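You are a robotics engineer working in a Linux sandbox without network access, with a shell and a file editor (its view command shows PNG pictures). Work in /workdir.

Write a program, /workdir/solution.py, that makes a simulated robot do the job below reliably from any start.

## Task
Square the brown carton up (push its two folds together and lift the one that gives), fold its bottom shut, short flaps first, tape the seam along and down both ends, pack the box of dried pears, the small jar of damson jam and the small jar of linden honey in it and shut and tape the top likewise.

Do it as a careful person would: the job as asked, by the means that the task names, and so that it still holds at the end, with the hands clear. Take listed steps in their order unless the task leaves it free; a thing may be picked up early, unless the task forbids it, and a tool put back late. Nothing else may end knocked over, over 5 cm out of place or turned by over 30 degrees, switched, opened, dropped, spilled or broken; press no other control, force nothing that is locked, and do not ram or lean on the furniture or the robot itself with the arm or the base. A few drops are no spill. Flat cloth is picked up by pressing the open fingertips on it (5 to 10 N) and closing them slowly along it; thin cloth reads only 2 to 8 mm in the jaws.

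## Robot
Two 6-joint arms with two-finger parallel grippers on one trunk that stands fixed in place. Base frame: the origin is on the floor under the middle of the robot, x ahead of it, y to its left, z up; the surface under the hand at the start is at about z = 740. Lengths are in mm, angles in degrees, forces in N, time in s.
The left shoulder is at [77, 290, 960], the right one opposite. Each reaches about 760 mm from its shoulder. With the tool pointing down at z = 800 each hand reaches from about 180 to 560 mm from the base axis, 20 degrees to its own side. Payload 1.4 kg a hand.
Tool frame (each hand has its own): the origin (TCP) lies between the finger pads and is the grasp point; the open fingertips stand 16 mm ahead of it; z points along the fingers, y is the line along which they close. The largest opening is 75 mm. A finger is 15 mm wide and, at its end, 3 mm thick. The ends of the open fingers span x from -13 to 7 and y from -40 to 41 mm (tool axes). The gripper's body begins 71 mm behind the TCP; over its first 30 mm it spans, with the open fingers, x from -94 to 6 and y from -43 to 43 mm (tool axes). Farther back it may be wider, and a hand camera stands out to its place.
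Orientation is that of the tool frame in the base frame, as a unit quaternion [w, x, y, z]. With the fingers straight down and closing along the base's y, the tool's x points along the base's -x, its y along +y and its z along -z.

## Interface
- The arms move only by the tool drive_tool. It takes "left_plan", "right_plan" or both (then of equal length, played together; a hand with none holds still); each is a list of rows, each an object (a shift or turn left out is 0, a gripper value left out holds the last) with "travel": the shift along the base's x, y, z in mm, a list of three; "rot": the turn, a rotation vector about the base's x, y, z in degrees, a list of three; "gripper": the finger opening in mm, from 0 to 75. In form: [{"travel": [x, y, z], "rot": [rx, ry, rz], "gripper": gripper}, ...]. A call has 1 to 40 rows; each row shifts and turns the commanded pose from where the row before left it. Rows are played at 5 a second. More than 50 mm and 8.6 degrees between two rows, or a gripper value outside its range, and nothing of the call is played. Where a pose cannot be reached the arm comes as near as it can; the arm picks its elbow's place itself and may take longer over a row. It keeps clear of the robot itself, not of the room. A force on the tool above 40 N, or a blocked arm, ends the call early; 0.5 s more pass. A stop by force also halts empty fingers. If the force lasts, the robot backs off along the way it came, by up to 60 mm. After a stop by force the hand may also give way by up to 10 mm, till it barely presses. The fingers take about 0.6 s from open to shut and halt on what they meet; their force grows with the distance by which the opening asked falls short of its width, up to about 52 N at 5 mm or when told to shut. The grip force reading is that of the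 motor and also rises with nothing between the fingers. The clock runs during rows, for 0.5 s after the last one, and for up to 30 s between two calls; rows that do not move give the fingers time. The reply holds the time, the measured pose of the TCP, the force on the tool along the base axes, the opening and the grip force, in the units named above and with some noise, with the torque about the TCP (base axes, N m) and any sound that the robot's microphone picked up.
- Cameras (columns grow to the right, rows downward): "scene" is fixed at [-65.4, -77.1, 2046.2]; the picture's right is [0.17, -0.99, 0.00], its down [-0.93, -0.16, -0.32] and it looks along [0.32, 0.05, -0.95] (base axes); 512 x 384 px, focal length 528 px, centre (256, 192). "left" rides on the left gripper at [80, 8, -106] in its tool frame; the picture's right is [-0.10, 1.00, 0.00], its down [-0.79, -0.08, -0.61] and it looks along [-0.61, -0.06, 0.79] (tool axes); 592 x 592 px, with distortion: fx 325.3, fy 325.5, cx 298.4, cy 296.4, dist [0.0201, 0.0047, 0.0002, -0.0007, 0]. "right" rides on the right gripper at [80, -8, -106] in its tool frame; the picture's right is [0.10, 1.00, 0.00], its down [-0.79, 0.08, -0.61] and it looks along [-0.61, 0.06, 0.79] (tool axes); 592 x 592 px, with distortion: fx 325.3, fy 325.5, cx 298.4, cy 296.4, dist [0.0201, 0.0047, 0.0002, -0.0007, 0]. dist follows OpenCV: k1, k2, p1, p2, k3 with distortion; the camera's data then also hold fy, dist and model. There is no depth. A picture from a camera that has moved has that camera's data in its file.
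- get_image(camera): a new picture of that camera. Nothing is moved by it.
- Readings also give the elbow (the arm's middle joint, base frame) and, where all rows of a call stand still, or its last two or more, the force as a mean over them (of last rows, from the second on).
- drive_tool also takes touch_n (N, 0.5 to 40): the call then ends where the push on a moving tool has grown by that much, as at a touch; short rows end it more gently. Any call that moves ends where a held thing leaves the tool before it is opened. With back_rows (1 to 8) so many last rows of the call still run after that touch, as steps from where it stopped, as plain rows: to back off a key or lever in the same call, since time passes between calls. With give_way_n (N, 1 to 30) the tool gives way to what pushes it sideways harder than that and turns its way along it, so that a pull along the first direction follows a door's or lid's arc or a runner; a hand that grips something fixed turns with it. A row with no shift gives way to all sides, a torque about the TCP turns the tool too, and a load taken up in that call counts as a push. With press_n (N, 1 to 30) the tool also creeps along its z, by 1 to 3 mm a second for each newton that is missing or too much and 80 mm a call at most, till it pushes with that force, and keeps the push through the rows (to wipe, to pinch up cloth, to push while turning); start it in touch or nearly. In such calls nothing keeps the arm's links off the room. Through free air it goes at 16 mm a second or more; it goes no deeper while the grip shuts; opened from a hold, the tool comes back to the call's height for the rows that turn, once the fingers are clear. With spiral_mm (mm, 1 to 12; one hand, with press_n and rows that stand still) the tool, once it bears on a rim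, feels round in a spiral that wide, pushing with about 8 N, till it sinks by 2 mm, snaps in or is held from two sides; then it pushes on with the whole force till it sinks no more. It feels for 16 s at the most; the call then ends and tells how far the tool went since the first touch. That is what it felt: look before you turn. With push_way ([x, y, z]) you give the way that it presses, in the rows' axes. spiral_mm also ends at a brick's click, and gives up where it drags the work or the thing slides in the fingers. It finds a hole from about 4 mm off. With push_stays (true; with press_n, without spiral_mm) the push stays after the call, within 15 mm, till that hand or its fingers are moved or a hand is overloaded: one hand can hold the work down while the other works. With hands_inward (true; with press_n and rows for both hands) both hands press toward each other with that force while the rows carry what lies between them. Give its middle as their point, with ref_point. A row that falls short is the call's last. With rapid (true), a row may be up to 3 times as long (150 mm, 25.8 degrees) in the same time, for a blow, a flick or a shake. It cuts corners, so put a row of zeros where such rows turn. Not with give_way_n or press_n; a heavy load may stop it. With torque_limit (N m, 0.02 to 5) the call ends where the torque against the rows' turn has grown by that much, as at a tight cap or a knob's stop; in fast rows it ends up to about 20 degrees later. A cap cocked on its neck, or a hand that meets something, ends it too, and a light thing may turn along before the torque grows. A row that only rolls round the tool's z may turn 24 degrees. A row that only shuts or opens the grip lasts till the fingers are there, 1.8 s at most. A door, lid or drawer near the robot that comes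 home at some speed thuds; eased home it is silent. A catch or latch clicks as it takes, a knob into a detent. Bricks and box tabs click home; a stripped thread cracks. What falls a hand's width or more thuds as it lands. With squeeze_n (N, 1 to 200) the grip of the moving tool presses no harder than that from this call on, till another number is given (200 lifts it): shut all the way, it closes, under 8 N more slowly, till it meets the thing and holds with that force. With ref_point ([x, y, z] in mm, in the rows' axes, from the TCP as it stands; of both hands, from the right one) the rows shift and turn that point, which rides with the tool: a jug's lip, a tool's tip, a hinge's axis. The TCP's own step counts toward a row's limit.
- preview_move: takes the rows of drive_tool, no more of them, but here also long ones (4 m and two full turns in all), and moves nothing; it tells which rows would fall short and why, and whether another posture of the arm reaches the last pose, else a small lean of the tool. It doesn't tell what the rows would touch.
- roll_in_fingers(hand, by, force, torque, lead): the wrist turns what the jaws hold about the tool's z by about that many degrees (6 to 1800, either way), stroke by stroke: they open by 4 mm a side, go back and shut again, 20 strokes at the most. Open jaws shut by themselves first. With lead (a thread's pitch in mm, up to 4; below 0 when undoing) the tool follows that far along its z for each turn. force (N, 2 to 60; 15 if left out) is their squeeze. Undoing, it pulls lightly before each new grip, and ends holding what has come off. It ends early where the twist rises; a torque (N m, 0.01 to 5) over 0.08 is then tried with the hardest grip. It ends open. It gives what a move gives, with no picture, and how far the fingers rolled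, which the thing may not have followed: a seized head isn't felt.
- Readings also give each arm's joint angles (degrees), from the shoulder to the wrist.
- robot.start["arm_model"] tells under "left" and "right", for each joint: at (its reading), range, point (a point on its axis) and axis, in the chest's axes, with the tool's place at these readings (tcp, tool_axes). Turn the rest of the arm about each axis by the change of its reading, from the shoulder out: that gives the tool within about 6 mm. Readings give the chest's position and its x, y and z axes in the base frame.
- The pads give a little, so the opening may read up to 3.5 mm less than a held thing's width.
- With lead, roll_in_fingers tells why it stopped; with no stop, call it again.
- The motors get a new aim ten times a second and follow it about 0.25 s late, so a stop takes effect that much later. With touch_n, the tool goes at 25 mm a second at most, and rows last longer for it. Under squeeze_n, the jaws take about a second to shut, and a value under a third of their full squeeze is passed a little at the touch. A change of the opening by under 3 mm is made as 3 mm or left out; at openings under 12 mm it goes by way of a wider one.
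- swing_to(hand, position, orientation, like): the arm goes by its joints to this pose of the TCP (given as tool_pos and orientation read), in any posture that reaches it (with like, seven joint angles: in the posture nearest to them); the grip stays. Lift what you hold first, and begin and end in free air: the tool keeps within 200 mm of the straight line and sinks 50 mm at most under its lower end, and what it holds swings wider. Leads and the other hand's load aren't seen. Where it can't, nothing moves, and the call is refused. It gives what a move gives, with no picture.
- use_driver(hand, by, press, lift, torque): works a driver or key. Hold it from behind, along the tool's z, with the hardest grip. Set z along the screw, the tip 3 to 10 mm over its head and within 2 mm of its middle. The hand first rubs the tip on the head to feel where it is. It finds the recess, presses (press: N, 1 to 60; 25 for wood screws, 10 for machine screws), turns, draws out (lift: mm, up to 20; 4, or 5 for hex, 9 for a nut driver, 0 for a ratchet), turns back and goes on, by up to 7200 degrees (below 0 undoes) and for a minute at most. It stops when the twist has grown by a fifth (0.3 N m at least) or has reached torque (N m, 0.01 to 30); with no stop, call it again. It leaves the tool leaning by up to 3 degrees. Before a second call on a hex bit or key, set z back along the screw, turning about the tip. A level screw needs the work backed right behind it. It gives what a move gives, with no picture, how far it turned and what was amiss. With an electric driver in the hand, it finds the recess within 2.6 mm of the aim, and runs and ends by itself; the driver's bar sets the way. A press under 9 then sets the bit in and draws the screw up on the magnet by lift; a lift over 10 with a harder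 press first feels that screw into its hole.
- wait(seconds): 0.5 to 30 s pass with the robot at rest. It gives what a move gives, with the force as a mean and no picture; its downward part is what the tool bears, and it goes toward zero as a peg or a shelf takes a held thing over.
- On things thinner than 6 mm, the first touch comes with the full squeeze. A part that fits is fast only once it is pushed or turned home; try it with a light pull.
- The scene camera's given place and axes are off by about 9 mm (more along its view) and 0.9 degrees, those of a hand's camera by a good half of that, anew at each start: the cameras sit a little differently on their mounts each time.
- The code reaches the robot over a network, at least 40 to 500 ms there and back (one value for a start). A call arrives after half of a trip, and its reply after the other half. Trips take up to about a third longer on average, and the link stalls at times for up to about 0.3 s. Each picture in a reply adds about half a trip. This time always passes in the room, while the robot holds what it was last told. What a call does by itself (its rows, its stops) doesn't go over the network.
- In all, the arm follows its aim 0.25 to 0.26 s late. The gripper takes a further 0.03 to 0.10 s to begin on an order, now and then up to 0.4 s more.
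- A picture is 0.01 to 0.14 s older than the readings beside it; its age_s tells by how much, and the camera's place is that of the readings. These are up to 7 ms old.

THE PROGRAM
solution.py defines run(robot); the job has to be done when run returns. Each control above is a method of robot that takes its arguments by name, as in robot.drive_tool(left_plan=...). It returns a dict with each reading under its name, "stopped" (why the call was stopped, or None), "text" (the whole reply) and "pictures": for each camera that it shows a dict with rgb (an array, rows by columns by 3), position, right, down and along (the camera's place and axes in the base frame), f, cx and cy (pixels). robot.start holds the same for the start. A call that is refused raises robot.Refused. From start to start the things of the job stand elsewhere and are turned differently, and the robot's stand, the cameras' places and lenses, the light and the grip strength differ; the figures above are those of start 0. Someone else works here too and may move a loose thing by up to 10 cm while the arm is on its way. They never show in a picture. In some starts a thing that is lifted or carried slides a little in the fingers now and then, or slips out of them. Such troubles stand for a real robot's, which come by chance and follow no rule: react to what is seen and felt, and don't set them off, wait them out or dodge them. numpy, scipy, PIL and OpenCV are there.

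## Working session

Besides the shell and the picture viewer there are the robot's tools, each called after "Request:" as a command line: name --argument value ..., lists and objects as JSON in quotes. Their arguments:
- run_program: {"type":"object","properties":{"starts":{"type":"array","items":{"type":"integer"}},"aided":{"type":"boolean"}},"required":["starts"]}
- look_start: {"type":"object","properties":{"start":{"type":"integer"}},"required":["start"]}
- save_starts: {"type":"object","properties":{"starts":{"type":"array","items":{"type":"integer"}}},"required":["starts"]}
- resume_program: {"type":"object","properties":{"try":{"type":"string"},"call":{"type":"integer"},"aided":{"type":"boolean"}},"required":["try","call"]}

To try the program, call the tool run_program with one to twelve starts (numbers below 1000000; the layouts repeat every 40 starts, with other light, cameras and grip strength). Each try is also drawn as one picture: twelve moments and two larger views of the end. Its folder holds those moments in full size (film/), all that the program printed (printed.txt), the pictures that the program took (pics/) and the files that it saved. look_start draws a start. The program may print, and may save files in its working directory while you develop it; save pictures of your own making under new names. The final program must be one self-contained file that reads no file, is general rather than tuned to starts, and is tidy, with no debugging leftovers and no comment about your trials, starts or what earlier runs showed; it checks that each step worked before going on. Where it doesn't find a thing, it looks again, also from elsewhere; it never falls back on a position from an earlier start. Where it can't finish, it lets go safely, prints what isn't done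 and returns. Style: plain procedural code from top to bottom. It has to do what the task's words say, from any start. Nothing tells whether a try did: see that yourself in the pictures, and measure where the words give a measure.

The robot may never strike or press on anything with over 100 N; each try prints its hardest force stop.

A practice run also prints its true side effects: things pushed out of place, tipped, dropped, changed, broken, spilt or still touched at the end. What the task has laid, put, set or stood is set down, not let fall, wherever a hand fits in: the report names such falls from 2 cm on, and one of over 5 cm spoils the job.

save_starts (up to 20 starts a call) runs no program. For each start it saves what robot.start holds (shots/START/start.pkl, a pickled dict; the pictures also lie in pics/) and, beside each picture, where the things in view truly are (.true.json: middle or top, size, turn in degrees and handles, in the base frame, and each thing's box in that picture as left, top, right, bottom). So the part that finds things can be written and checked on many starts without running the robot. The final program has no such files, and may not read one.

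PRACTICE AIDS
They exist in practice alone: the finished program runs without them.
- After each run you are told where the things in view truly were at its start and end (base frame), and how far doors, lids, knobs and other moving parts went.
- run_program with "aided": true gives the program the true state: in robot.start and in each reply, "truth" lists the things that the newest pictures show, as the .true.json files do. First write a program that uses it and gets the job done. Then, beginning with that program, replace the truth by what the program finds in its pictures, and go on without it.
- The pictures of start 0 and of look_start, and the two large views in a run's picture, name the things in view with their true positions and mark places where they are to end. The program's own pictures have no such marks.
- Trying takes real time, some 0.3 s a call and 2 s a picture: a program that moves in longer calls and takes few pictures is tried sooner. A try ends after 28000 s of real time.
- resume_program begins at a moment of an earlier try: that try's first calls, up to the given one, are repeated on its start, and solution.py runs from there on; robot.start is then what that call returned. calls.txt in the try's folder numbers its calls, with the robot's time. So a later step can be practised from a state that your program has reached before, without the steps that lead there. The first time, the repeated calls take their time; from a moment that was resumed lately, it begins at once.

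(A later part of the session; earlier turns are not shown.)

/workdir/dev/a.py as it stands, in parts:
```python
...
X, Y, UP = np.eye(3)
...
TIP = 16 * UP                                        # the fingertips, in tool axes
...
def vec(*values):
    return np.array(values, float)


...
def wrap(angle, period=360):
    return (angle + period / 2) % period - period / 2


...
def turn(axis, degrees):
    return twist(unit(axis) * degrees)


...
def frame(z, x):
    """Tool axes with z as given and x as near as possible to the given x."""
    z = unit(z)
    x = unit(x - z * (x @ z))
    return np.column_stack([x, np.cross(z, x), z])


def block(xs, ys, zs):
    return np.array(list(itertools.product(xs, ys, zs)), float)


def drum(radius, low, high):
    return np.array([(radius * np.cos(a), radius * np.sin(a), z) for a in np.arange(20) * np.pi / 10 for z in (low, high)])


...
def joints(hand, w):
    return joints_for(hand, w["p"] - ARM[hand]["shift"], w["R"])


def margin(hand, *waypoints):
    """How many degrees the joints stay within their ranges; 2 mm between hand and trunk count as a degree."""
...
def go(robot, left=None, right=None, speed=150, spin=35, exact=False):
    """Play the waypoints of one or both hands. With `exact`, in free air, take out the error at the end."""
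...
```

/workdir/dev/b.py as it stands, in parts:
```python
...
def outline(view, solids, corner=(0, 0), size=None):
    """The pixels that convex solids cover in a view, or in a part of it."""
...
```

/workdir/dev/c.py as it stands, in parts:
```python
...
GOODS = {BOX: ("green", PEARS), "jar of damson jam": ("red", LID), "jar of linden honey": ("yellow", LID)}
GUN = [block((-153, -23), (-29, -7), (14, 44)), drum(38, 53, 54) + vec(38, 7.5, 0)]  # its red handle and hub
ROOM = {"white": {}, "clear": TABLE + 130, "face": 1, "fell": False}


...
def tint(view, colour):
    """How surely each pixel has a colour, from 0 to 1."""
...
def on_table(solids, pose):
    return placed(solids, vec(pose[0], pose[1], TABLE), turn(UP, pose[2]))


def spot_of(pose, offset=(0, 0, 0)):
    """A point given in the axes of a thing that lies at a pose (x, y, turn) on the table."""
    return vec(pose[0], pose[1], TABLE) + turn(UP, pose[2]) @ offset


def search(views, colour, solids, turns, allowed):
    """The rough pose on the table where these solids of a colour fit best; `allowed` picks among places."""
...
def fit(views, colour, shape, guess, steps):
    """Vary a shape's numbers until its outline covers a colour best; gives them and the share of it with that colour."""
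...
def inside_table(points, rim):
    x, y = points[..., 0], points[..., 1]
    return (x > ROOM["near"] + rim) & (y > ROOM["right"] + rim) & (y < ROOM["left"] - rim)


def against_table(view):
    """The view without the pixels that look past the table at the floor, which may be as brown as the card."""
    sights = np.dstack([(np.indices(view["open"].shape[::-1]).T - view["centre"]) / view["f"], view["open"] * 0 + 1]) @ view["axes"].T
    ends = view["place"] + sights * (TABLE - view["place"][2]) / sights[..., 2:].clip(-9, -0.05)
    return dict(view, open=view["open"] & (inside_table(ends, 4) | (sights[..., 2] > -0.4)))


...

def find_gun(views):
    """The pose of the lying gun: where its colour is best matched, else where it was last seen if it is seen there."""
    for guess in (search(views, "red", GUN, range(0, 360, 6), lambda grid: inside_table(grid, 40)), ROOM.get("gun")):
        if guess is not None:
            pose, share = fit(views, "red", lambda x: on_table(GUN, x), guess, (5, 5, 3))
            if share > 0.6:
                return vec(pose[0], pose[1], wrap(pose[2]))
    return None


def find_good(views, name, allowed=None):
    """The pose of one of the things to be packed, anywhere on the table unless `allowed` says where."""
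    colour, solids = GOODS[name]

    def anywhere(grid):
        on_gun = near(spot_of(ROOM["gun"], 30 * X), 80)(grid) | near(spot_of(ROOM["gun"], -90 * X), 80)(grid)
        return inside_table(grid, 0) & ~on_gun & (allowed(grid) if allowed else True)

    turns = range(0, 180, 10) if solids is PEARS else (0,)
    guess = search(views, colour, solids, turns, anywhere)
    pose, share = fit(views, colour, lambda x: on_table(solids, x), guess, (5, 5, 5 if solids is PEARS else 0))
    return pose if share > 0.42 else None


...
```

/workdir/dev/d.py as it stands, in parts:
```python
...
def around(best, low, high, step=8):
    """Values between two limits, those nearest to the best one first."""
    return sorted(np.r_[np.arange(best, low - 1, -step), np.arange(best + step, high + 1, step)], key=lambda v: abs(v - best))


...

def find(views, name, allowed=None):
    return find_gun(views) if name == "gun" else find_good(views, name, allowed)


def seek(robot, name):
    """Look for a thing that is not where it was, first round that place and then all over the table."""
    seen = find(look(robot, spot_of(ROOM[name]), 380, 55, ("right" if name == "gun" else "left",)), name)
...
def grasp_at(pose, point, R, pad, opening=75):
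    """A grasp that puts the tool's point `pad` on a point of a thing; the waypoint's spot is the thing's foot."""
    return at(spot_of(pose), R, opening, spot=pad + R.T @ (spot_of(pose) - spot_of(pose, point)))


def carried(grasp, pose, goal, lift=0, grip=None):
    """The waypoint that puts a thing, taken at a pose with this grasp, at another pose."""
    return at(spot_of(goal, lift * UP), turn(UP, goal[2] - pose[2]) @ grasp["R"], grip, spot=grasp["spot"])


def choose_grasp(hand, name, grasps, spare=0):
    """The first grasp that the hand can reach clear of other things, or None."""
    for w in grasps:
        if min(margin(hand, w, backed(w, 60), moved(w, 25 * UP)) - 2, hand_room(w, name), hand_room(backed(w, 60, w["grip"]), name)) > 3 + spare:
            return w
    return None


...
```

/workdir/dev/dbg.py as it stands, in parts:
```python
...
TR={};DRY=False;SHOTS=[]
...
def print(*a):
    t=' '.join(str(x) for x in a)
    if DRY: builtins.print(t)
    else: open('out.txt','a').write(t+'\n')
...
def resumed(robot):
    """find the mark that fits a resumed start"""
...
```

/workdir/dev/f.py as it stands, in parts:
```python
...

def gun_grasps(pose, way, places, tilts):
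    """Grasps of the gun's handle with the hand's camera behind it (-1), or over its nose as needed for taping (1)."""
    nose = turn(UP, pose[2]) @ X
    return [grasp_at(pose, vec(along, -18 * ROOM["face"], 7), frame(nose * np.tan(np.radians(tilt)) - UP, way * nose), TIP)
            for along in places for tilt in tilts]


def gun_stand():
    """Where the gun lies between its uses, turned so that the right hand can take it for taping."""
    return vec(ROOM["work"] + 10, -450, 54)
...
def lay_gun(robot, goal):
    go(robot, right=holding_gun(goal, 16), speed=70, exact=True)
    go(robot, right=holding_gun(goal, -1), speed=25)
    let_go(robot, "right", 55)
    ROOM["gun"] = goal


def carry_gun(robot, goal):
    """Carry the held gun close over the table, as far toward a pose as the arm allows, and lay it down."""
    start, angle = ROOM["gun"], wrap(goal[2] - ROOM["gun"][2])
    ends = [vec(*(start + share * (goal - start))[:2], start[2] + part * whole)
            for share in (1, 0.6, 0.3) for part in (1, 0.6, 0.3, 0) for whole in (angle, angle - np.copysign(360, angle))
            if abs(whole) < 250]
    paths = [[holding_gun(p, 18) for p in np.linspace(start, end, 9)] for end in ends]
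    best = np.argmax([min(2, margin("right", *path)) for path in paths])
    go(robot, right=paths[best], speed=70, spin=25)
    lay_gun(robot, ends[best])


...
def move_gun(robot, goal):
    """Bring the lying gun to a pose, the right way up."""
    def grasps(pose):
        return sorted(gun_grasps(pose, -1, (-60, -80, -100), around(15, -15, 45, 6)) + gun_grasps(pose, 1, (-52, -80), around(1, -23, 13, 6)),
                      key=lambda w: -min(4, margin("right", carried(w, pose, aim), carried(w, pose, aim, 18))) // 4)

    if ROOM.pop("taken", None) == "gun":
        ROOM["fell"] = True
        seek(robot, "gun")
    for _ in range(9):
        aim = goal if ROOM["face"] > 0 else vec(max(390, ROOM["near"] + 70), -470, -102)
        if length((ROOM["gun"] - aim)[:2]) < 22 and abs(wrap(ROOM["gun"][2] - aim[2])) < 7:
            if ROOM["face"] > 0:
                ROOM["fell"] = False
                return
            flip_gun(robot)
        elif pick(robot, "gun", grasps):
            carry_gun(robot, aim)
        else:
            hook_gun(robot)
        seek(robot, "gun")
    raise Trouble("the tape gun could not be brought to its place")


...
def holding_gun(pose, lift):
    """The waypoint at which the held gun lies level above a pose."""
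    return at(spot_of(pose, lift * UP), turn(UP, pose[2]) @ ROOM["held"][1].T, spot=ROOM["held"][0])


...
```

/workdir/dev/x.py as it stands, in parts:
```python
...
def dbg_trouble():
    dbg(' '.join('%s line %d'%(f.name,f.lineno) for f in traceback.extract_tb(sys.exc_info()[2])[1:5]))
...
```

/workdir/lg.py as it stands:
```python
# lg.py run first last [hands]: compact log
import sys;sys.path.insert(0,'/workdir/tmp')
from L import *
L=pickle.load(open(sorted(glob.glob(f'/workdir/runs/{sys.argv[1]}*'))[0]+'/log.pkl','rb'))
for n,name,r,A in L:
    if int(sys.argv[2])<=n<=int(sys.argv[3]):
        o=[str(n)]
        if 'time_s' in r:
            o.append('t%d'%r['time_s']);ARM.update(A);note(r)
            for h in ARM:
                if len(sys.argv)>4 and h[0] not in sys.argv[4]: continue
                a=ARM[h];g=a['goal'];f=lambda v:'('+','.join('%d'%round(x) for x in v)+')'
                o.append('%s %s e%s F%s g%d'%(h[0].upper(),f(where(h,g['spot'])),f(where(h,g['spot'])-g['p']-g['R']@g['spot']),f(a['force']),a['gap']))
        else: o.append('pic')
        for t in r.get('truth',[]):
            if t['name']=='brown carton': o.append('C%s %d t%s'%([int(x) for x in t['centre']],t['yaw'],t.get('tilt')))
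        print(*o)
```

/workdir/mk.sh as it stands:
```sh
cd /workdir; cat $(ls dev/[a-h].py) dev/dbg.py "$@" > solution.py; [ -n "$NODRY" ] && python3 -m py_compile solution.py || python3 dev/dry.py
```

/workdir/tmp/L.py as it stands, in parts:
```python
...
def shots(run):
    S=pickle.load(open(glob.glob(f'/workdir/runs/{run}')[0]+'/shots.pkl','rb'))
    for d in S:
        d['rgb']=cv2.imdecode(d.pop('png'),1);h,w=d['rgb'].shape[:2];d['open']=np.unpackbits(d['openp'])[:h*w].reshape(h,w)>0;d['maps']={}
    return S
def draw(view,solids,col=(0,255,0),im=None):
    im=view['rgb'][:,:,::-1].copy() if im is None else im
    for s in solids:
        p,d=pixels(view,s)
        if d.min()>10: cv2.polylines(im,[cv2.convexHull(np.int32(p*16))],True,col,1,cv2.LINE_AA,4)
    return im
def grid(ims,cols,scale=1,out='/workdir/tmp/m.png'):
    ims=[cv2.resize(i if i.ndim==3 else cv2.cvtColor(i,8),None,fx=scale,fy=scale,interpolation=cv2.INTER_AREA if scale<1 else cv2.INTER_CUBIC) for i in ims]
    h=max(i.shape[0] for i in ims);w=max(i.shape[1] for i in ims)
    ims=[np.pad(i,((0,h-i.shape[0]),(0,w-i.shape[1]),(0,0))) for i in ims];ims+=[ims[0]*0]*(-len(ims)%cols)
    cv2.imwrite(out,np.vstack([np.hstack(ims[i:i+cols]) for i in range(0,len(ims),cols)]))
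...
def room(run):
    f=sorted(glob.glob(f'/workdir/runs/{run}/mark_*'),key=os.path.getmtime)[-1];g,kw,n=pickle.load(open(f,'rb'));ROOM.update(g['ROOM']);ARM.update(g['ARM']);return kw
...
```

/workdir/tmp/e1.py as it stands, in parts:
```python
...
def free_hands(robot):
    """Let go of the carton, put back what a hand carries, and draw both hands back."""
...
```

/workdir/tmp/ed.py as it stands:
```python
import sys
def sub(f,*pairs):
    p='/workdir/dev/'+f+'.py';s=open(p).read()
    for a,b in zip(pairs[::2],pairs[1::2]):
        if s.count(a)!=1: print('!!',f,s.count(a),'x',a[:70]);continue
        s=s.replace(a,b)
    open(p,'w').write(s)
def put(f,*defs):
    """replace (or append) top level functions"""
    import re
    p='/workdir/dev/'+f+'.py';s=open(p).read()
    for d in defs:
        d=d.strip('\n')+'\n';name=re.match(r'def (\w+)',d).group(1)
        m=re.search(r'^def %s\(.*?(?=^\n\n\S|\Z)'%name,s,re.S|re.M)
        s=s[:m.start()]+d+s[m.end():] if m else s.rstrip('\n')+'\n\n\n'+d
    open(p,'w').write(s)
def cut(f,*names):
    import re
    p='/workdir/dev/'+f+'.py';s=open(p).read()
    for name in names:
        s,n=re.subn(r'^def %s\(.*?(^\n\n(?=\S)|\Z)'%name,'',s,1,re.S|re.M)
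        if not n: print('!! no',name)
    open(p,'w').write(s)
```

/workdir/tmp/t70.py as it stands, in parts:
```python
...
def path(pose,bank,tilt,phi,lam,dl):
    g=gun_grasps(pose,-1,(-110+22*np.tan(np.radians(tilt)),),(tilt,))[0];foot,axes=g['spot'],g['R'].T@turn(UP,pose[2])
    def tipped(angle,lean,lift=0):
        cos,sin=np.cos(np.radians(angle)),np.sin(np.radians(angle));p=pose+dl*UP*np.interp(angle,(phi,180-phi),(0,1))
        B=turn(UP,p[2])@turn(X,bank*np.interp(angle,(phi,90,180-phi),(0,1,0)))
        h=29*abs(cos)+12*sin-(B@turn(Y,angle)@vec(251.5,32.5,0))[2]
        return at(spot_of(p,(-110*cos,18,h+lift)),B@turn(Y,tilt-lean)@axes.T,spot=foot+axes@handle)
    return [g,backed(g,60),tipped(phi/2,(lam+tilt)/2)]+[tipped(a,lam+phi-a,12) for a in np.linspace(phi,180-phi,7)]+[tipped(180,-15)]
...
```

View /workdir/tmp/m.png

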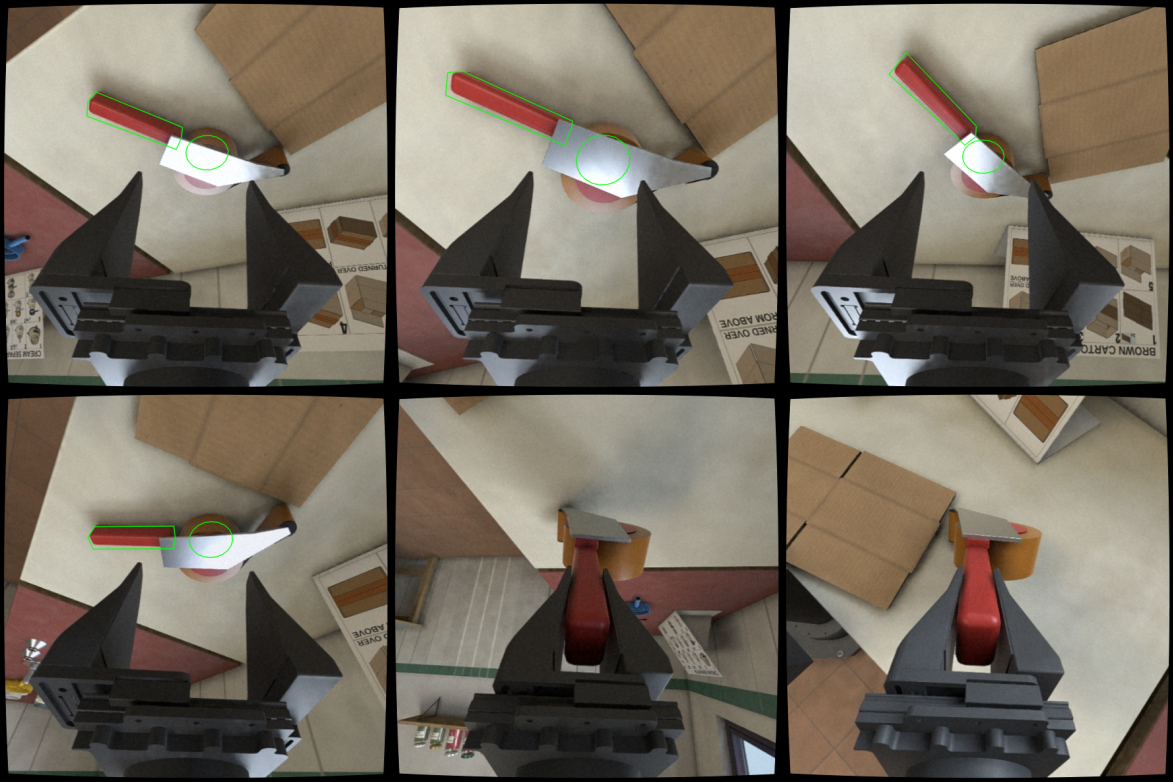

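```bash
cd /workdir && python3 - <<'E'
import sys;sys.path.insert(0,'tmp')
from ed import *
sub('c','''# its red handle and hub
''','''# its red handle and hub
OVERTURNED = [block((-153, -35), (7, 29), (8, 38))]                                   # the handle is all that shows then
''','def find_good(views, name, allowed=None):','''def find_fallen_gun(views):
    """The pose of the gun that may lie on either side; where its roll is beside its handle tells which."""
    bar = [block((-62, 62), (-11, 11), (11, 41))]
    guess = search(views, "red", bar, range(0, 180, 6), lambda grid: inside_table(grid, 0) & (grid[..., 1] < 150))
    middle, share = fit(views, "red", lambda x: on_table(bar, x), guess, (5, 5, 3))
    if share < 0.7:
        return None
    warm, options = [np.maximum(tint(view, "red"), tint(view, "card")) for view in views], []
    for face, angle in itertools.product((1, -1), (middle[2], middle[2] - 180)):
        pose = vec(*spot_of((*middle[:2], angle), (91, 18 * face, 0))[:2], angle)
        roll = on_table([drum(55, 4, 53) + vec(38, 7.5 * face, 0)], pose)
        values = np.hstack([image[view["open"] & (outline(view, roll) > 0)] for view, image in zip(views, warm)])
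        options.append((values.sum() / (len(values) + 500), face, *pose))
    if max(options)[0] < 0.3:
        return None
    dbg_gun(options)
    _, ROOM["face"], *pose = max(options)
    return fit_gun(views, pose)


def find_good(views, name, allowed=None):''')
put('c','''
def find_gun(views):
    """The pose of the lying gun: where its colour is best matched, else where it was last seen if it is seen there."""
    seen = None
    if ROOM["face"] > 0:
        seen = fit_gun(views, search(views, "red", GUN, range(0, 360, 6), lambda grid: inside_table(grid, 40)))
    return fit_gun(views, ROOM["gun"]) if seen is None and ROOM.get("gun") is not None else seen
''')
sub('c','def find_gun(views):','''def fit_gun(views, guess):
    pose, share = fit(views, "red", lambda x: on_table(GUN if ROOM["face"] > 0 else OVERTURNED, x), guess, (5, 5, 3))
    return vec(pose[0], pose[1], wrap(pose[2])) if share > 0.6 else None


def find_gun(views):''')
put('d','''
def find(views, name, allowed=None):
    if name != "gun":
        return find_good(views, name, allowed)
    return find_fallen_gun([against_table(view) for view in views]) if ROOM["fell"] and not allowed else find_gun(views)
''')
sub('f','vec(max(390, ROOM["near"] + 70), -470, -102)','vec(400, -458, -99)')
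E
echo "def dbg_gun(o): print('fallen',[(round(float(x[0]),2),x[1]) for x in sorted(o)[::-1]],vec(*max(o)[2:]))" >> dev/x.py
cd tmp; cat > t71.py <<'E'
from L import *
import L
L.dbg_gun=lambda o:print([(round(float(x[0]),2),x[1]) for x in sorted(o)[::-1]],end=' ')
def tst(V,t):
    ROOM['fell']=True;p=find(V,'gun');print(ROOM['face'],p if p is None or t is None else (p[:2]-t['centre'][:2],round(wrap(p[2]-t['yaw']))))
room('085_start2');S=shots('085_start2')
for v in S[-5:]: tst([v],v['truth']['red tape gun'])
for r in ['079_start%d'%k for k in (0,5,8,11,25,36)]+['080_start%d'%k for k in (3,7,9,10,12,44,45,81)]:
    room(r);S=[v for v in shots(r) if 'seek' in v['by'] and 'move_gun' in v['by']]
    for v in S[:1]+S[1:][-1:]: print(r,end=' ');tst([v],v['truth'].get('red tape gun') or {'centre':[ROOM['work']+10,-450],'yaw':54})
E
python3 t71.py
```

```text
1 None
1 None
1 None
[(0.4, -1), (0.29, -1), (0.18, 1), (0.13, 1)] -1 (array([-164.1,  -93.8]), 180)
-1 None
079_start0 [(0.73, 1), (0.38, -1), (0.01, 1), (0.0, -1)] 1 (array([-0.8, -1.1]), 1)
079_start0 [(0.72, 1), (0.31, -1), (0.0, 1), (0.0, -1)] 1 (array([-0.6,  2.2]), 2)
079_start5 [(0.87, 1), (0.58, -1), (0.0, 1), (0.0, -1)] 1 (array([-4.8, -1.1]), 2)
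079_start8 [(0.86, 1), (0.58, -1), (0.02, 1), (0.01, -1)] 1 (array([-5.8,  2.6]), 1)
079_start8 [(0.87, 1), (0.53, -1), (0.0, 1), (0.0, -1)] 1 (array([-7.3,  3.4]), 0)
079_start11 [(0.76, 1), (0.46, -1), (0.0, 1), (0.0, -1)] 1 (array([-4.4,  0.2]), 1)
079_start11 [(0.78, 1), (0.38, -1), (0.0, 1), (0.0, -1)] 1 (array([-2.3,  1.4]), 1)
079_start25 [(0.8, 1), (0.47, -1), (0.01, 1), (0.0, -1)] 1 (array([-3.5, -1.3]), 1)
079_start25 [(0.83, 1), (0.44, -1), (0.0, 1), (0.0, -1)] 1 (array([-4. ,  0.1]), 2)
079_start36 [(0.9, 1), (0.57, -1), (0.0, 1), (0.0, -1)] 1 (array([-5.5, -1.6]), 1)
079_start36 [(0.78, 1), (0.49, -1), (0.46, 1), (0.24, -1)] 1 (array([-4.9, -0.2]), 1)
080_start3 [(0.79, 1), (0.43, -1), (0.01, 1), (0.0, -1)] 1 (array([-1.9,  0. ]), 1)
080_start7 [(0.85, 1), (0.54, -1), (0.0, 1), (0.0, -1)] 1 (array([-2.4, -2.1]), 1)
080_start9 [(0.87, 1), (0.58, -1), (0.01, 1), (0.0, -1)] 1 (array([-1.5, -3.5]), 1)
080_start10 [(0.9, 1), (0.55, -1), (0.01, 1), (0.0, -1)] 1 (array([-1.7, -8.3]), 1)
080_start12 [(0.77, 1), (0.41, -1), (0.01, 1), (0.0, -1)] 1 (array([-0.6, -5.5]), 1)
080_start44 [(0.85, 1), (0.53, -1), (0.0, 1), (0.0, -1)] 1 (array([-2.1,  7.3]), 0)
080_start45 [(0.9, 1), (0.59, -1), (0.01, 1), (0.0, -1)] 1 (array([ 0.8, -6.2]), 1)
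080_start81 [(0.89, 1), (0.58, -1), (0.01, 1), (0.0, -1)] 1 (array([3.1, 1.7]), 1)
```

```bash
cd /workdir/tmp; cat > t72.py <<'E'
from L import *
room('085_start2');S=shots('085_start2');print(ROOM['near'],ROOM['right'],ROOM['back']);ims=[]
for v in S[-5:]:
    V=[against_table(v)];bar = [block((-62, 62), (-11, 11), (11, 41))]
    guess = search(V, "red", bar, range(0, 180, 6), lambda grid: inside_table(grid, 0) & (grid[..., 1] < 150))
    m,s=fit(V, "red", lambda x: on_table(bar, x), guess, (5, 5, 3));print(guess,m,s)
    ims.append(draw(v,on_table(bar,m),im=np.uint8(np.dstack([V[0]['open']*80,tint(v,'card')*160,tint(v,'red')*255]))))
grid(ims,5,0.42)
E
python3 t72.py
```

```text
140.0 -800.0 660.4497877154132
[ 316. -544.   42.] [ 324.1 -551.5   39.4] 0.8441371556383337
[ 320. -552.   42.] [ 323.3 -550.2   41.2] 0.7703913735736148
[ 320. -548.   42.] [ 323.2 -551.4   38. ] 0.8591323215738235
[ 316. -540.   42.] [ 324.4 -551.7   39.3] 0.798670520502779
[ 324. -548.   54.] [ 324.8 -548.2   35.4] 0.8375897761203049
```

View /workdir/tmp/m.png

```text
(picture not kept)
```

```bash
cd /workdir && python3 - <<'E'
import sys;sys.path.insert(0,'tmp')
from ed import *
put('c','''
def find_fallen_gun(views):
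    """The pose of the gun that may lie on either side; where its roll is beside its handle tells which."""
    def share(images, radius, low):
        roll = on_table([drum(radius, low, 53) + vec(38, 7.5 * face, 0)], pose)
        values = np.hstack([image[view["open"] & (outline(view, roll) > 0)] for view, image in zip(views, images)])
        return values.sum() / (len(values) + 300)

    bar = [block((-60, 60), (-11, 11), (10, 40))]
    guess = search(views, "red", bar, range(0, 180, 6), lambda grid: inside_table(grid, 0) & (grid[..., 1] < 150))
    middle, redness = fit(views, "red", lambda x: on_table(bar, x), guess, (5, 5, 3))
    red, options = [tint(view, "red") for view in views], []
    warm = [np.maximum(image, tint(view, "card")) for view, image in zip(views, red)]
    for face, angle in itertools.product((1, -1), (middle[2], middle[2] - 180)):
        pose = vec(*spot_of((*middle[:2], angle), (91, 18 * face, 0))[:2], angle)
        options.append((share(red, 38, 52) + 2 * (share(warm, 55, 4) - share(warm, 78, 4)), face, *pose))
    dbg_gun(options)
    if redness < 0.68 or max(options)[0] < 0.12:
        return None
    _, ROOM["face"], *pose = max(options)
    return fit_gun(views, pose)
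''')
E
cd tmp; python3 t71.py | cut -c1-120 | head -12; cd ..; cat > dev/x1.py <<'E'
def main(robot):
    resumed(robot);ROOM['taken']='gun'
    try: move_gun(robot,vec(425,-500,30))
    except Trouble as e: print(e);dbg_trouble();free_hands(robot)
    print(TR['red tape gun'])
E
NODRY=1 ./mk.sh dev/x.py dev/x1.py
```

```text
[(0.22, -1), (0.1, -1), (-0.09, 1), (-0.17, 1)] -1 (array([ 3.3, -1.5]), -2)
[(0.35, -1), (-0.1, 1), (-0.1, -1), (-0.25, 1)] -1 (array([-0.1,  4.1]), 1)
[(0.28, -1), (-0.03, 1), (-0.05, -1), (-0.15, 1)] -1 (array([1.6, 1.7]), -1)
[(0.36, -1), (0.01, -1), (-0.08, 1), (-0.27, 1)] -1 (array([2.5, 1.3]), 0)
[(0.21, -1), (0.02, 1), (0.0, 1), (0.0, -1)] -1 (array([13.3, -0.2]), -6)
079_start0 [(1.29, 1), (0.16, -1), (-0.05, -1), (-0.07, 1)] 1 (array([-0.5, -1.1]), 2)
079_start0 [(1.25, 1), (-0.03, 1), (-0.07, -1), (-0.08, -1)] 1 (array([-0.5,  2.2]), 2)
079_start5 [(1.5, 1), (0.27, -1), (-0.04, -1), (-0.06, 1)] 1 (array([-4.1, -1.4]), 2)
079_start8 [(1.53, 1), (0.29, -1), (-0.06, -1), (-0.08, 1)] 1 (array([-5.4,  1.4]), 0)
079_start8 [(1.43, 1), (0.16, -1), (-0.03, 1), (-0.04, -1)] 1 (array([-6.7,  3.7]), 1)
079_start11 [(1.42, 1), (0.22, -1), (-0.03, -1), (-0.07, 1)] 1 (array([-4.9, -0.1]), 0)
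079_start11 [(1.4, 1), (0.04, -1), (-0.02, 1), (-0.04, -1)] 1 (array([-3.6,  1.5]), 1)
```

Request:
resume_program --try "085_start2" --call 121 --aided true

```text
start 2: the program ran to its end; ended at 299 s after 75 calls; force stops 0; side effects: none; picture: runs/086_start2/film.png
truly, at the start (base frame, mm): brown carton middle [303.0, -167.0, 742.0], turned -74.0 degrees; box of dried pears middle [481.0, 174.0, 770.0], turned -117.0 degrees; brown carton inside top [260.0, -180.0, 813.0], turned -74.0 degrees; small jar of damson jam middle [334.0, 103.0, 776.0], turned -139.0 degrees; small jar of linden honey middle [562.0, -18.0, 776.0], turned -33.0 degrees; brown carton back wall middle [342.0, -301.0, 751.0], turned to 178.0 degrees (shut 90.0, open 0.0); brown carton back top flap middle [425.0, -277.0, 751.0], turned to 0.0 degrees (shut 90.0, open 0.0); brown carton front top flap middle [386.0, -143.0, 742.0], turned to 0.0 degrees (shut 90.0, open 0.0); brown carton left wall middle [295.0, -138.0, 748.0], turned to 2.0 degrees (shut 90.0, open 0.0); brown carton left top flap middle [374.0, -115.0, 748.0], turned to 0.0 degrees (shut 90.0, open 0.0); brown carton back bottom flap middle [259.0, -326.0, 751.0], turned to 0.0 degrees (shut 90.0, open 0.0); brown carton front bottom flap middle [220.0, -191.0, 742.0], turned to 0.0 degrees (shut 90.0, open 0.0); brown carton left bottom flap middle [216.0, -161.0, 748.0], turned to 0.0 degrees (shut 90.0, open 0.0); folded green t-shirt middle [377.0, 690.0, 771.0], turned -89.0 degrees; folded blue t-shirt middle [380.0, 694.0, 750.0], turned -91.0 degrees; red tape gun middle [418.0, -563.0, 769.0], turned 21.0 degrees
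truly, at the end (base frame, mm): brown carton middle [300.0, -169.0, 742.0], turned -70.0 degrees; box of dried pears middle [481.0, 174.0, 770.0], turned -117.0 degrees; brown carton inside top [259.0, -185.0, 813.0], turned -70.0 degrees; small jar of damson jam middle [334.0, 103.0, 776.0], turned -139.0 degrees; small jar of linden honey middle [562.0, -18.0, 776.0], turned -33.0 degrees; brown carton back bottom flap middle [268.0, -330.0, 751.0], turned to -0.0 degrees (shut 90.0, open 0.0); brown carton back wall middle [349.0, -300.0, 751.0], turned to 178.0 degrees (shut 90.0, open 0.0); red tape gun middle [376.0, -475.0, 767.0], turned 27.0 degrees; brown carton back top flap middle [430.0, -271.0, 750.0], turned to 0.1 degrees (shut 90.0, open 0.0); brown carton front bottom flap middle [219.0, -199.0, 742.0], turned to 0.0 degrees (shut 90.0, open 0.0); brown carton left bottom flap middle [213.0, -170.0, 748.0], turned to 0.0 degrees (shut 90.0, open 0.0); brown carton left wall middle [290.0, -141.0, 748.0], turned to 2.0 degrees (shut 90.0, open 0.0); brown carton front top flap middle [381.0, -139.0, 742.0], turned to 0.0 degrees (shut 90.0, open 0.0); brown carton left top flap middle [367.0, -112.0, 748.0], turned to 0.0 degrees (shut 90.0, open 0.0); folded green t-shirt middle [377.0, 690.0, 771.0], turned -89.0 degrees; folded blue t-shirt middle [380.0, 694.0, 750.0], turned -91.0 degrees
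truly, parts that move: brown carton back wall turns from 90 (shut) to 0 (open) degrees: 178 at the start, 178 to 178 on the way, 178 at the end; brown carton back top flap turns from 90 (shut) to 0 (open) degrees: 0 at the start, 0 to 0.1 on the way, 0.1 at the end; brown carton front top flap turns from 90 (shut) to 0 (open) degrees: 0 at the start, 0 to 0 on the way, 0 at the end; brown carton left wall turns from 90 (shut) to 0 (open) degrees: 2 at the start, 2 to 2 on the way, 2 at the end; brown carton left top flap turns from 90 (shut) to 0 (open) degrees: 0 at the start, 0 to 0 on the way, 0 at the end; brown carton back bottom flap turns from 90 (shut) to 0 (open) degrees: 0 at the start, 0 to 0 on the way, -0 at the end; brown carton front bottom flap turns from 90 (shut) to 0 (open) degrees: 0 at the start, 0 to 0 on the way, 0 at the end; brown carton left bottom flap turns from 90 (shut) to 0 (open) degrees: 0 at the start, 0 to 0 on the way, 0 at the end
```

```bash
cd /workdir && sed -e "s/C\[30.*//; s/tipped {'name.*}//; s/L e.*R e/R e/" runs/086_start2/out.txt | cut -c1-200
```

```text
resumed 085_start2/mark_g2.pkl
fallen [(0.18, -1), (0.1, -1), (-0.06, 1), (-0.17, 1)] [ 404.8 -511.8   38.5]
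the gun could not be taken hold of
186 move_gun line 1596 pick line 1025 R e3,0,3 F-1,1,-1 g75 
{'name': 'red tape gun', 'centre': [377.0, -476.0, 767.0], 'size': [307.0, 125.0, 58.0], 'yaw': 27.0, 'tilt': 176, 'foot_top_z': [727.0, 808.0], 'handles': [[286.0, -502.0, 761.0]]}
END call 196 t=299 cpu=1
```

```bash
cd /workdir && python3 lg.py 086_start2 124 146 r | sed 's/C\[.*//' ; cd tmp; python3 - <<'E'
from L import *
room('085_start2');S=shots('086_start2');ROOM['face']=-1;ROOM['gun']=vec(404.8,-511.8,38.5);ims=[]
for v in S[1:4]:
    t=v['truth']['red tape gun'];p=ROOM['gun']=find_gun([v]);print(p,t['centre'],t['yaw']);ims.append(draw(v,on_table(OVERTURNED,p)))
grid(ims,3,0.6)
E
```

```text
124 pic 
125 t204 R (392,-519,795) e(-2,1,-3) F(0,0,1) g74 
126 t206 R (394,-520,796) e(-1,0,-2) F(0,1,-2) g74 
127 pic 
128 t207 R (406,-508,771) e(1,0,2) F(-2,0,2) g74 
129 t209 R (412,-504,744) e(2,-1,4) F(0,-1,1) g74 
130 t210 R (411,-502,739) e(1,1,-1) F(1,0,2) g74 
131 t212 R (412,-503,740) e(2,0,0) F(-3,0,3) g54 
132 t213 R (412,-503,739) e(2,0,-1) F(-1,0,1) g74 
133 t215 R (400,-514,796) e(2,-1,-2) F(0,1,-2) g74 
134 t217 R (398,-514,795) e(-1,-1,-3) F(0,0,2) g74 
135 t218 R (395,-511,794) e(-3,2,-4) F(-1,0,-2) g74 
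136 t219 R (398,-513,797) e(-1,0,-1) F(1,-1,-2) g74 
137 pic 
138 t221 R (400,-506,775) e(2,-1,6) F(0,-1,0) g74 
139 t222 R (397,-503,769) e(-1,2,0) F(-4,2,0) g74 
140 t224 R (404,-501,740) e(0,-2,0) F(0,0,2) g74 
141 t225 R (405,-502,740) e(1,-2,0) F(-1,-1,5) g54 
142 t227 R (405,-502,739) e(1,-2,-1) F(0,0,0) g74 
143 t229 R (394,-512,798) e(2,-2,0) F(0,1,-2) g74 
144 t231 R (390,-511,794) e(-1,-2,-3) F(0,0,2) g74 
145 t232 R (390,-509,795) e(-1,0,-3) F(0,-1,-2) g74 
146 t233 R (390,-508,796) e(-2,1,-2) F(0,1,-1) g74 
[ 410.3 -503.1   40.7] [403.0, -509.0, 767.0] 41.0
[ 403.8 -499.9   38.2] [399.0, -505.0, 767.0] 37.0
[ 400.6 -494.1   37.5] [396.0, -499.0, 767.0] 37.0
```

View /workdir/tmp/m.png

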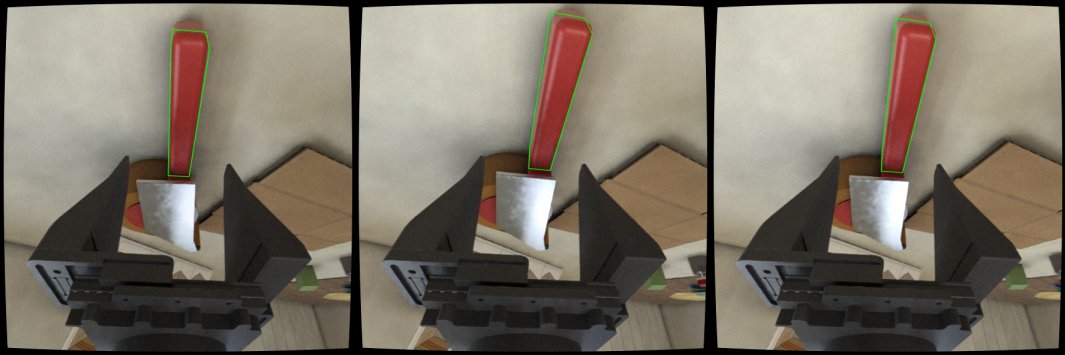

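```bash
cd /workdir && python3 - <<'E'
import sys;sys.path.insert(0,'tmp')
from ed import *
sub('c','block((-153, -35), (7, 29), (8, 38))','block((-153, -30), (7, 29), (5, 35))','share(red, 38, 52) + 2 * (share(warm, 55, 4) - share(warm, 78, 4))','share(red, 38, 52) + share(warm, 55, 4) - share(warm, 78, 4)','max(options)[0] < 0.12','max(options)[0] < 0.07')
put('f','''
def gun_grasps(pose, way, places, tilts):
    """Grasps of the gun's handle with the hand's camera behind it (-1), or over its nose as needed for taping (1).

    On an overturned gun, the broad side of the fingers keeps behind the side plate."""
    nose = turn(UP, pose[2]) @ X
    return [grasp_at(pose, vec(along, -18 * ROOM["face"], 7), frame(nose * np.tan(np.radians(tilt)) - UP, way * nose), TIP)
            for along in places for tilt in tilts if max(way, ROOM["face"]) > 0 or along < tilt - 105]
''')
E
NODRY=1 ./mk.sh dev/x.py dev/x1.py
```

```text
(no output)
```

Request:
resume_program --try "085_start2" --call 121 --aided true

```text
start 2: the program ran to its end; ended at 462 s after 166 calls; force stops 0; side effects: none; picture: runs/087_start2/film.png
truly, at the start (base frame, mm): brown carton middle [303.0, -167.0, 742.0], turned -74.0 degrees; box of dried pears middle [481.0, 174.0, 770.0], turned -117.0 degrees; brown carton inside top [260.0, -180.0, 813.0], turned -74.0 degrees; small jar of damson jam middle [334.0, 103.0, 776.0], turned -139.0 degrees; small jar of linden honey middle [562.0, -18.0, 776.0], turned -33.0 degrees; brown carton back wall middle [342.0, -301.0, 751.0], turned to 178.0 degrees (shut 90.0, open 0.0); brown carton back top flap middle [425.0, -277.0, 751.0], turned to 0.0 degrees (shut 90.0, open 0.0); brown carton front top flap middle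 [386.0, -143.0, 742.0], turned to 0.0 degrees (shut 90.0, open 0.0); brown carton left wall middle [295.0, -138.0, 748.0], turned to 2.0 degrees (shut 90.0, open 0.0); brown carton left top flap middle [374.0, -115.0, 748.0], turned to 0.0 degrees (shut 90.0, open 0.0); brown carton back bottom flap middle [259.0, -326.0, 751.0], turned to 0.0 degrees (shut 90.0, open 0.0); brown carton front bottom flap middle [220.0, -191.0, 742.0], turned to 0.0 degrees (shut 90.0, open 0.0); brown carton left bottom flap middle [216.0, -161.0, 748.0], turned to 0.0 degrees (shut 90.0, open 0.0); folded green t-shirt middle [377.0, 690.0, 771.0], turned -89.0 degrees; folded blue t-shirt middle [380.0, 694.0, 750.0], turned -91.0 degrees; red tape gun middle [418.0, -563.0, 769.0], turned 21.0 degrees
truly, at the end (base frame, mm): brown carton middle [304.0, -170.0, 744.0], turned -71.0 degrees; box of dried pears middle [481.0, 174.0, 770.0], turned -117.0 degrees; brown carton inside top [262.0, -186.0, 816.0], turned -71.0 degrees; small jar of damson jam middle [334.0, 103.0, 776.0], turned -139.0 degrees; small jar of linden honey middle [562.0, -18.0, 776.0], turned -33.0 degrees; brown carton back bottom flap middle [267.0, -331.0, 750.0], turned to 0.0 degrees (shut 90.0, open 0.0); brown carton back wall middle [348.0, -303.0, 750.0], turned to 178.0 degrees (shut 90.0, open 0.0); red tape gun middle [398.0, -465.0, 767.0], turned 40.0 degrees; brown carton back top flap middle [430.0, -275.0, 749.0], turned to 0.5 degrees (shut 90.0, open 0.0); brown carton front bottom flap middle [222.0, -198.0, 744.0], turned to -0.0 degrees (shut 90.0, open 0.0); brown carton left bottom flap middle [216.0, -168.0, 751.0], turned to 0.0 degrees (shut 90.0, open 0.0); brown carton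 left wall middle [294.0, -142.0, 751.0], turned to 2.0 degrees (shut 90.0, open 0.0); brown carton front top flap middle [385.0, -143.0, 744.0], turned to 0.0 degrees (shut 90.0, open 0.0); brown carton left top flap middle [372.0, -116.0, 751.0], turned to 0.0 degrees (shut 90.0, open 0.0); folded green t-shirt middle [377.0, 690.0, 771.0], turned -89.0 degrees; folded blue t-shirt middle [380.0, 694.0, 750.0], turned -91.0 degrees
truly, parts that move: brown carton back wall turns from 90 (shut) to 0 (open) degrees: 178 at the start, 178 to 178 on the way, 178 at the end; brown carton back top flap turns from 90 (shut) to 0 (open) degrees: 0 at the start, 0 to 0.5 on the way, 0.5 at the end; brown carton front top flap turns from 90 (shut) to 0 (open) degrees: 0 at the start, 0 to 0 on the way, 0 at the end; brown carton left wall turns from 90 (shut) to 0 (open) degrees: 2 at the start, 2 to 2 on the way, 2 at the end; brown carton left top flap turns from 90 (shut) to 0 (open) degrees: 0 at the start, 0 to 0 on the way, 0 at the end; brown carton back bottom flap turns from 90 (shut) to 0 (open) degrees: 0 at the start, 0 to 0 on the way, 0 at the end; brown carton front bottom flap turns from 90 (shut) to 0 (open) degrees: 0 at the start, 0 to 0 on the way, -0 at the end; brown carton left bottom flap turns from 90 (shut) to 0 (open) degrees: 0 at the start, 0 to 0 on the way, 0 at the end
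```

```bash
cd /workdir && sed -e "s/C\[[23].*//; s/tipped {'name.*}//; s/L e.*R e/R e/" runs/087_start2/out.txt | cut -c1-200
```

```text
resumed 085_start2/mark_g2.pkl
fallen [(0.16, -1), (0.05, -1), (-0.03, 1), (-0.09, 1)] [ 405.5 -510.2   38.6]
131 pick gun [ 409. -504.   41.] err [4.6 5.3]
fallen [(0.1, -1), (0.06, -1), (-0.02, 1), (-0.09, 1)] [ 396.1 -462.4   40.5]
146 pick gun [ 402. -458.   40.] err [5.  5.5]
fallen [(0.1, -1), (0.06, -1), (-0.03, 1), (-0.09, 1)] [ 397.4 -464.    40.1]
163 pick gun [ 403. -459.   40.] err [4.6 5.6]
fallen [(0.12, -1), (0.07, -1), (-0.04, 1), (-0.08, 1)] [ 397.7 -465.8   38.1]
178 pick gun [ 403. -458.   40.] err [4.7 5.5]
fallen [(0.13, -1), (0.06, -1), (-0.04, 1), (-0.08, 1)] [ 397.  -467.6   38.6]
195 pick gun [ 402. -461.   41.] err [5.8 4.8]
fallen [(0.12, -1), (0.06, -1), (-0.04, 1), (-0.08, 1)] [ 394.3 -466.8   39.2]
214 pick gun [ 399. -462.   40.] err [5.1 4.2]
fallen [(0.12, -1), (0.06, -1), (-0.04, 1), (-0.08, 1)] [ 397.3 -466.2   38.7]
228 pick gun [ 402. -460.   40.] err [5.1 5.3]
fallen [(0.12, -1), (0.07, -1), (-0.05, 1), (-0.07, 1)] [ 399.8 -467.3   36.5]
247 pick gun [ 403. -460.   40.] err [4.4 5. ]
fallen [(0.13, -1), (0.06, -1), (-0.04, 1), (-0.08, 1)] [ 399.2 -466.1   38.1]
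265 pick gun [ 404. -460.   40.] err [4.4 6.4]
fallen [(0.09, -1), (0.06, -1), (-0.03, 1), (-0.09, 1)] [ 396.8 -463.2   40.2]
the tape gun could not be brought to its place
277 move_gun line 1603 R e-3,0,-4 F1,-1,1 g75 
{'name': 'red tape gun', 'centre': [398.0, -465.0, 767.0], 'size': [307.0, 125.0, 58.0], 'yaw': 40.0, 'tilt': 176, 'foot_top_z': [728.0, 807.0], 'handles': [[315.0, -512.0, 761.0]]}
END call 287 t=461 cpu=4
```

```bash
cd /workdir/tmp; cat > t73.py <<'E'
from W import *
room('085_start2');ROOM['face']=-1;pose=ROOM['gun']=vec(402,-460,40);aim=vec(400,-458,-99)
for way,pl,ti in ((-1,(-60,-80,-100),around(15,-15,45,6)),(1,(-52,-80),(1,))):
  for p in pl:
    for t in ti:
        for w in gun_grasps(pose,way,(p,),(t,)):
            print(way,p,t,choose_grasp('right','gun',[w]) is not None,[int(margin('right',carried(w,pose,q,18))) for q in np.linspace(pose,aim,7)],joints('right',carried(w,pose,(pose+aim)/2,18)).round())
E
python3 t73.py
```

```text
-1 -80 27 False [14, -1, 0, 13, 40, 50, 24] [-19.  16. 143.  -6.  95.  10.]
-1 -80 33 False [11, -2, -1, 10, 35, 48, 20] [-18.  15. 150. -17.  96.  10.]
-1 -80 39 False [13, 2, 2, 12, 31, 45, 17] [-17.  14. 156. -29.  98.  10.]
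-1 -80 45 False [17, 6, 6, 13, 26, 43, 12] [-16.  17. 161. -42.  99.  10.]
-1 -100 15 True [14, -1, 0, 13, 43, 51, 27] [-19.  19. 135.  11.  93.  10.]
-1 -100 9 True [18, 4, 6, 18, 47, 53, 30] [-20.  23. 128.  20.  91.   9.]
-1 -100 21 False [9, -6, -5, 8, 40, 49, 24] [-19.  16. 141.   2.  94.  10.]
-1 -100 27 False [6, -7, -7, 4, 37, 46, 21] [-18.  13. 148.  -7.  95.  10.]
-1 -100 33 False [4, -6, -6, 2, 32, 44, 17] [-17.  11. 154. -18.  97.  11.]
-1 -100 39 False [7, -3, -3, 6, 28, 41, 13] [-16.  12. 160. -30.  98.  11.]
-1 -100 45 False [11, -1, 0, 9, 24, 38, 8] [-15.  15. 166. -44. 100.  11.]
1 -52 1 True [16, -11, -41, -51, -22, 4, 27] [ -20.   24.  129.   27.   90. -170.]
1 -80 1 True [20, -6, -39, -50, -18, 8, 31] [ -19.   19.  136.   24.   90. -169.]
```

```bash
cd /workdir && python3 - <<'E'
import sys;sys.path.insert(0,'tmp')
from ed import *
sub('c','(share(red, 38, 52) + share(warm','(4 * share(red, 38, 52) + share(warm','max(options)[0] < 0.07','max(options)[0] < 0.1')
put('f','''
def carry_gun(robot, goal):
    """Carry the held gun close over the table, as far toward a pose as the arm allows, and lay it down."""
    start, angle = ROOM["gun"], wrap(goal[2] - ROOM["gun"][2])
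    courses = [np.linspace(start, (*(start + share * (goal - start))[:2], start[2] + part * whole), 9) + np.outer((0, 2, 3, 3, 3, 3, 3, 2, 0), bow * X)
               for share in (1, 0.6, 0.3) for part in (1, 0.6, 0.3, 0) for whole in (angle, angle - np.copysign(360, angle))
               for bow in (0, 6, 12) if abs(whole) < 250]
    course = max(courses, key=lambda poses: min(2, margin("right", *[holding_gun(p, 18) for p in poses])))
    go(robot, right=[holding_gun(p, 18) for p in course], speed=70, spin=25)
    lay_gun(robot, course[-1])
''')
E
NODRY=1 ./mk.sh dev/x.py dev/x1.py
```

```text
(no output)
```

Request:
resume_program --try "085_start2" --call 121 --aided true

```text
start 2: the program ran to its end; ended at 322 s after 75 calls; force stops 0; side effects: none; picture: runs/088_start2/film.png
truly, at the start (base frame, mm): brown carton middle [303.0, -167.0, 742.0], turned -74.0 degrees; box of dried pears middle [481.0, 174.0, 770.0], turned -117.0 degrees; brown carton inside top [260.0, -180.0, 813.0], turned -74.0 degrees; small jar of damson jam middle [334.0, 103.0, 776.0], turned -139.0 degrees; small jar of linden honey middle [562.0, -18.0, 776.0], turned -33.0 degrees; brown carton back wall middle [342.0, -301.0, 751.0], turned to 178.0 degrees (shut 90.0, open 0.0); brown carton back top flap middle [425.0, -277.0, 751.0], turned to 0.0 degrees (shut 90.0, open 0.0); brown carton front top flap middle [386.0, -143.0, 742.0], turned to 0.0 degrees (shut 90.0, open 0.0); brown carton left wall middle [295.0, -138.0, 748.0], turned to 2.0 degrees (shut 90.0, open 0.0); brown carton left top flap middle [374.0, -115.0, 748.0], turned to 0.0 degrees (shut 90.0, open 0.0); brown carton back bottom flap middle [259.0, -326.0, 751.0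], turned to 0.0 degrees (shut 90.0, open 0.0); brown carton front bottom flap middle [220.0, -191.0, 742.0], turned to 0.0 degrees (shut 90.0, open 0.0); brown carton left bottom flap middle [216.0, -161.0, 748.0], turned to 0.0 degrees (shut 90.0, open 0.0); folded green t-shirt middle [377.0, 690.0, 771.0], turned -89.0 degrees; folded blue t-shirt middle [380.0, 694.0, 750.0], turned -91.0 degrees; red tape gun middle [418.0, -563.0, 769.0], turned 21.0 degrees
truly, at the end (base frame, mm): box of dried pears middle [481.0, 174.0, 770.0], turned -117.0 degrees; brown carton inside top [266.0, -182.0, 813.0], turned -73.0 degrees; small jar of damson jam middle [334.0, 103.0, 776.0], turned -139.0 degrees; small jar of linden honey middle [562.0, -18.0, 776.0], turned -33.0 degrees; red tape gun middle [424.0, -504.0, 769.0], turned 30.0 degrees; brown carton back bottom flap middle [266.0, -328.0, 751.0], turned to 0.0 degrees (shut 90.0, open 0.0); brown carton back wall middle [349.0, -303.0, 751.0], turned to 178.0 degrees (shut 90.0, open 0.0); brown carton back top flap middle [431.0, -278.0, 750.0], turned to 0.4 degrees (shut 90.0, open 0.0); brown carton front bottom flap middle [226.0, -194.0, 742.0], turned to 0.0 degrees (shut 90.0, open 0.0); brown carton left bottom flap middle [221.0, -164.0, 748.0], turned to 0.0 degrees (shut 90.0, open 0.0); brown carton left wall middle [299.0, -140.0, 748.0], turned to 2.0 degrees (shut 90.0, open 0.0); brown carton front top flap middle [391.0, -144.0, 742.0], turned to -0.0 degrees (shut 90.0, open 0.0); brown carton left top flap middle [378.0, -116.0, 748.0], turned to 0.0 degrees (shut 90.0, open 0.0); folded green t-shirt middle [377.0, 690.0, 771.0], turned -89.0 degrees; folded blue t-shirt middle [380.0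, 694.0, 750.0], turned -91.0 degrees
truly, parts that move: brown carton back wall turns from 90 (shut) to 0 (open) degrees: 178 at the start, 178 to 178 on the way, 178 at the end; brown carton back top flap turns from 90 (shut) to 0 (open) degrees: 0 at the start, 0 to 0.4 on the way, 0.4 at the end; brown carton front top flap turns from 90 (shut) to 0 (open) degrees: 0 at the start, 0 to 0 on the way, -0 at the end; brown carton left wall turns from 90 (shut) to 0 (open) degrees: 2 at the start, 2 to 2 on the way, 2 at the end; brown carton left top flap turns from 90 (shut) to 0 (open) degrees: 0 at the start, 0 to 0 on the way, 0 at the end; brown carton back bottom flap turns from 90 (shut) to 0 (open) degrees: 0 at the start, 0 to 0 on the way, 0 at the end; brown carton front bottom flap turns from 90 (shut) to 0 (open) degrees: 0 at the start, 0 to 0 on the way, 0 at the end; brown carton left bottom flap turns from 90 (shut) to 0 (open) degrees: 0 at the start, 0 to 0 on the way, 0 at the end
```

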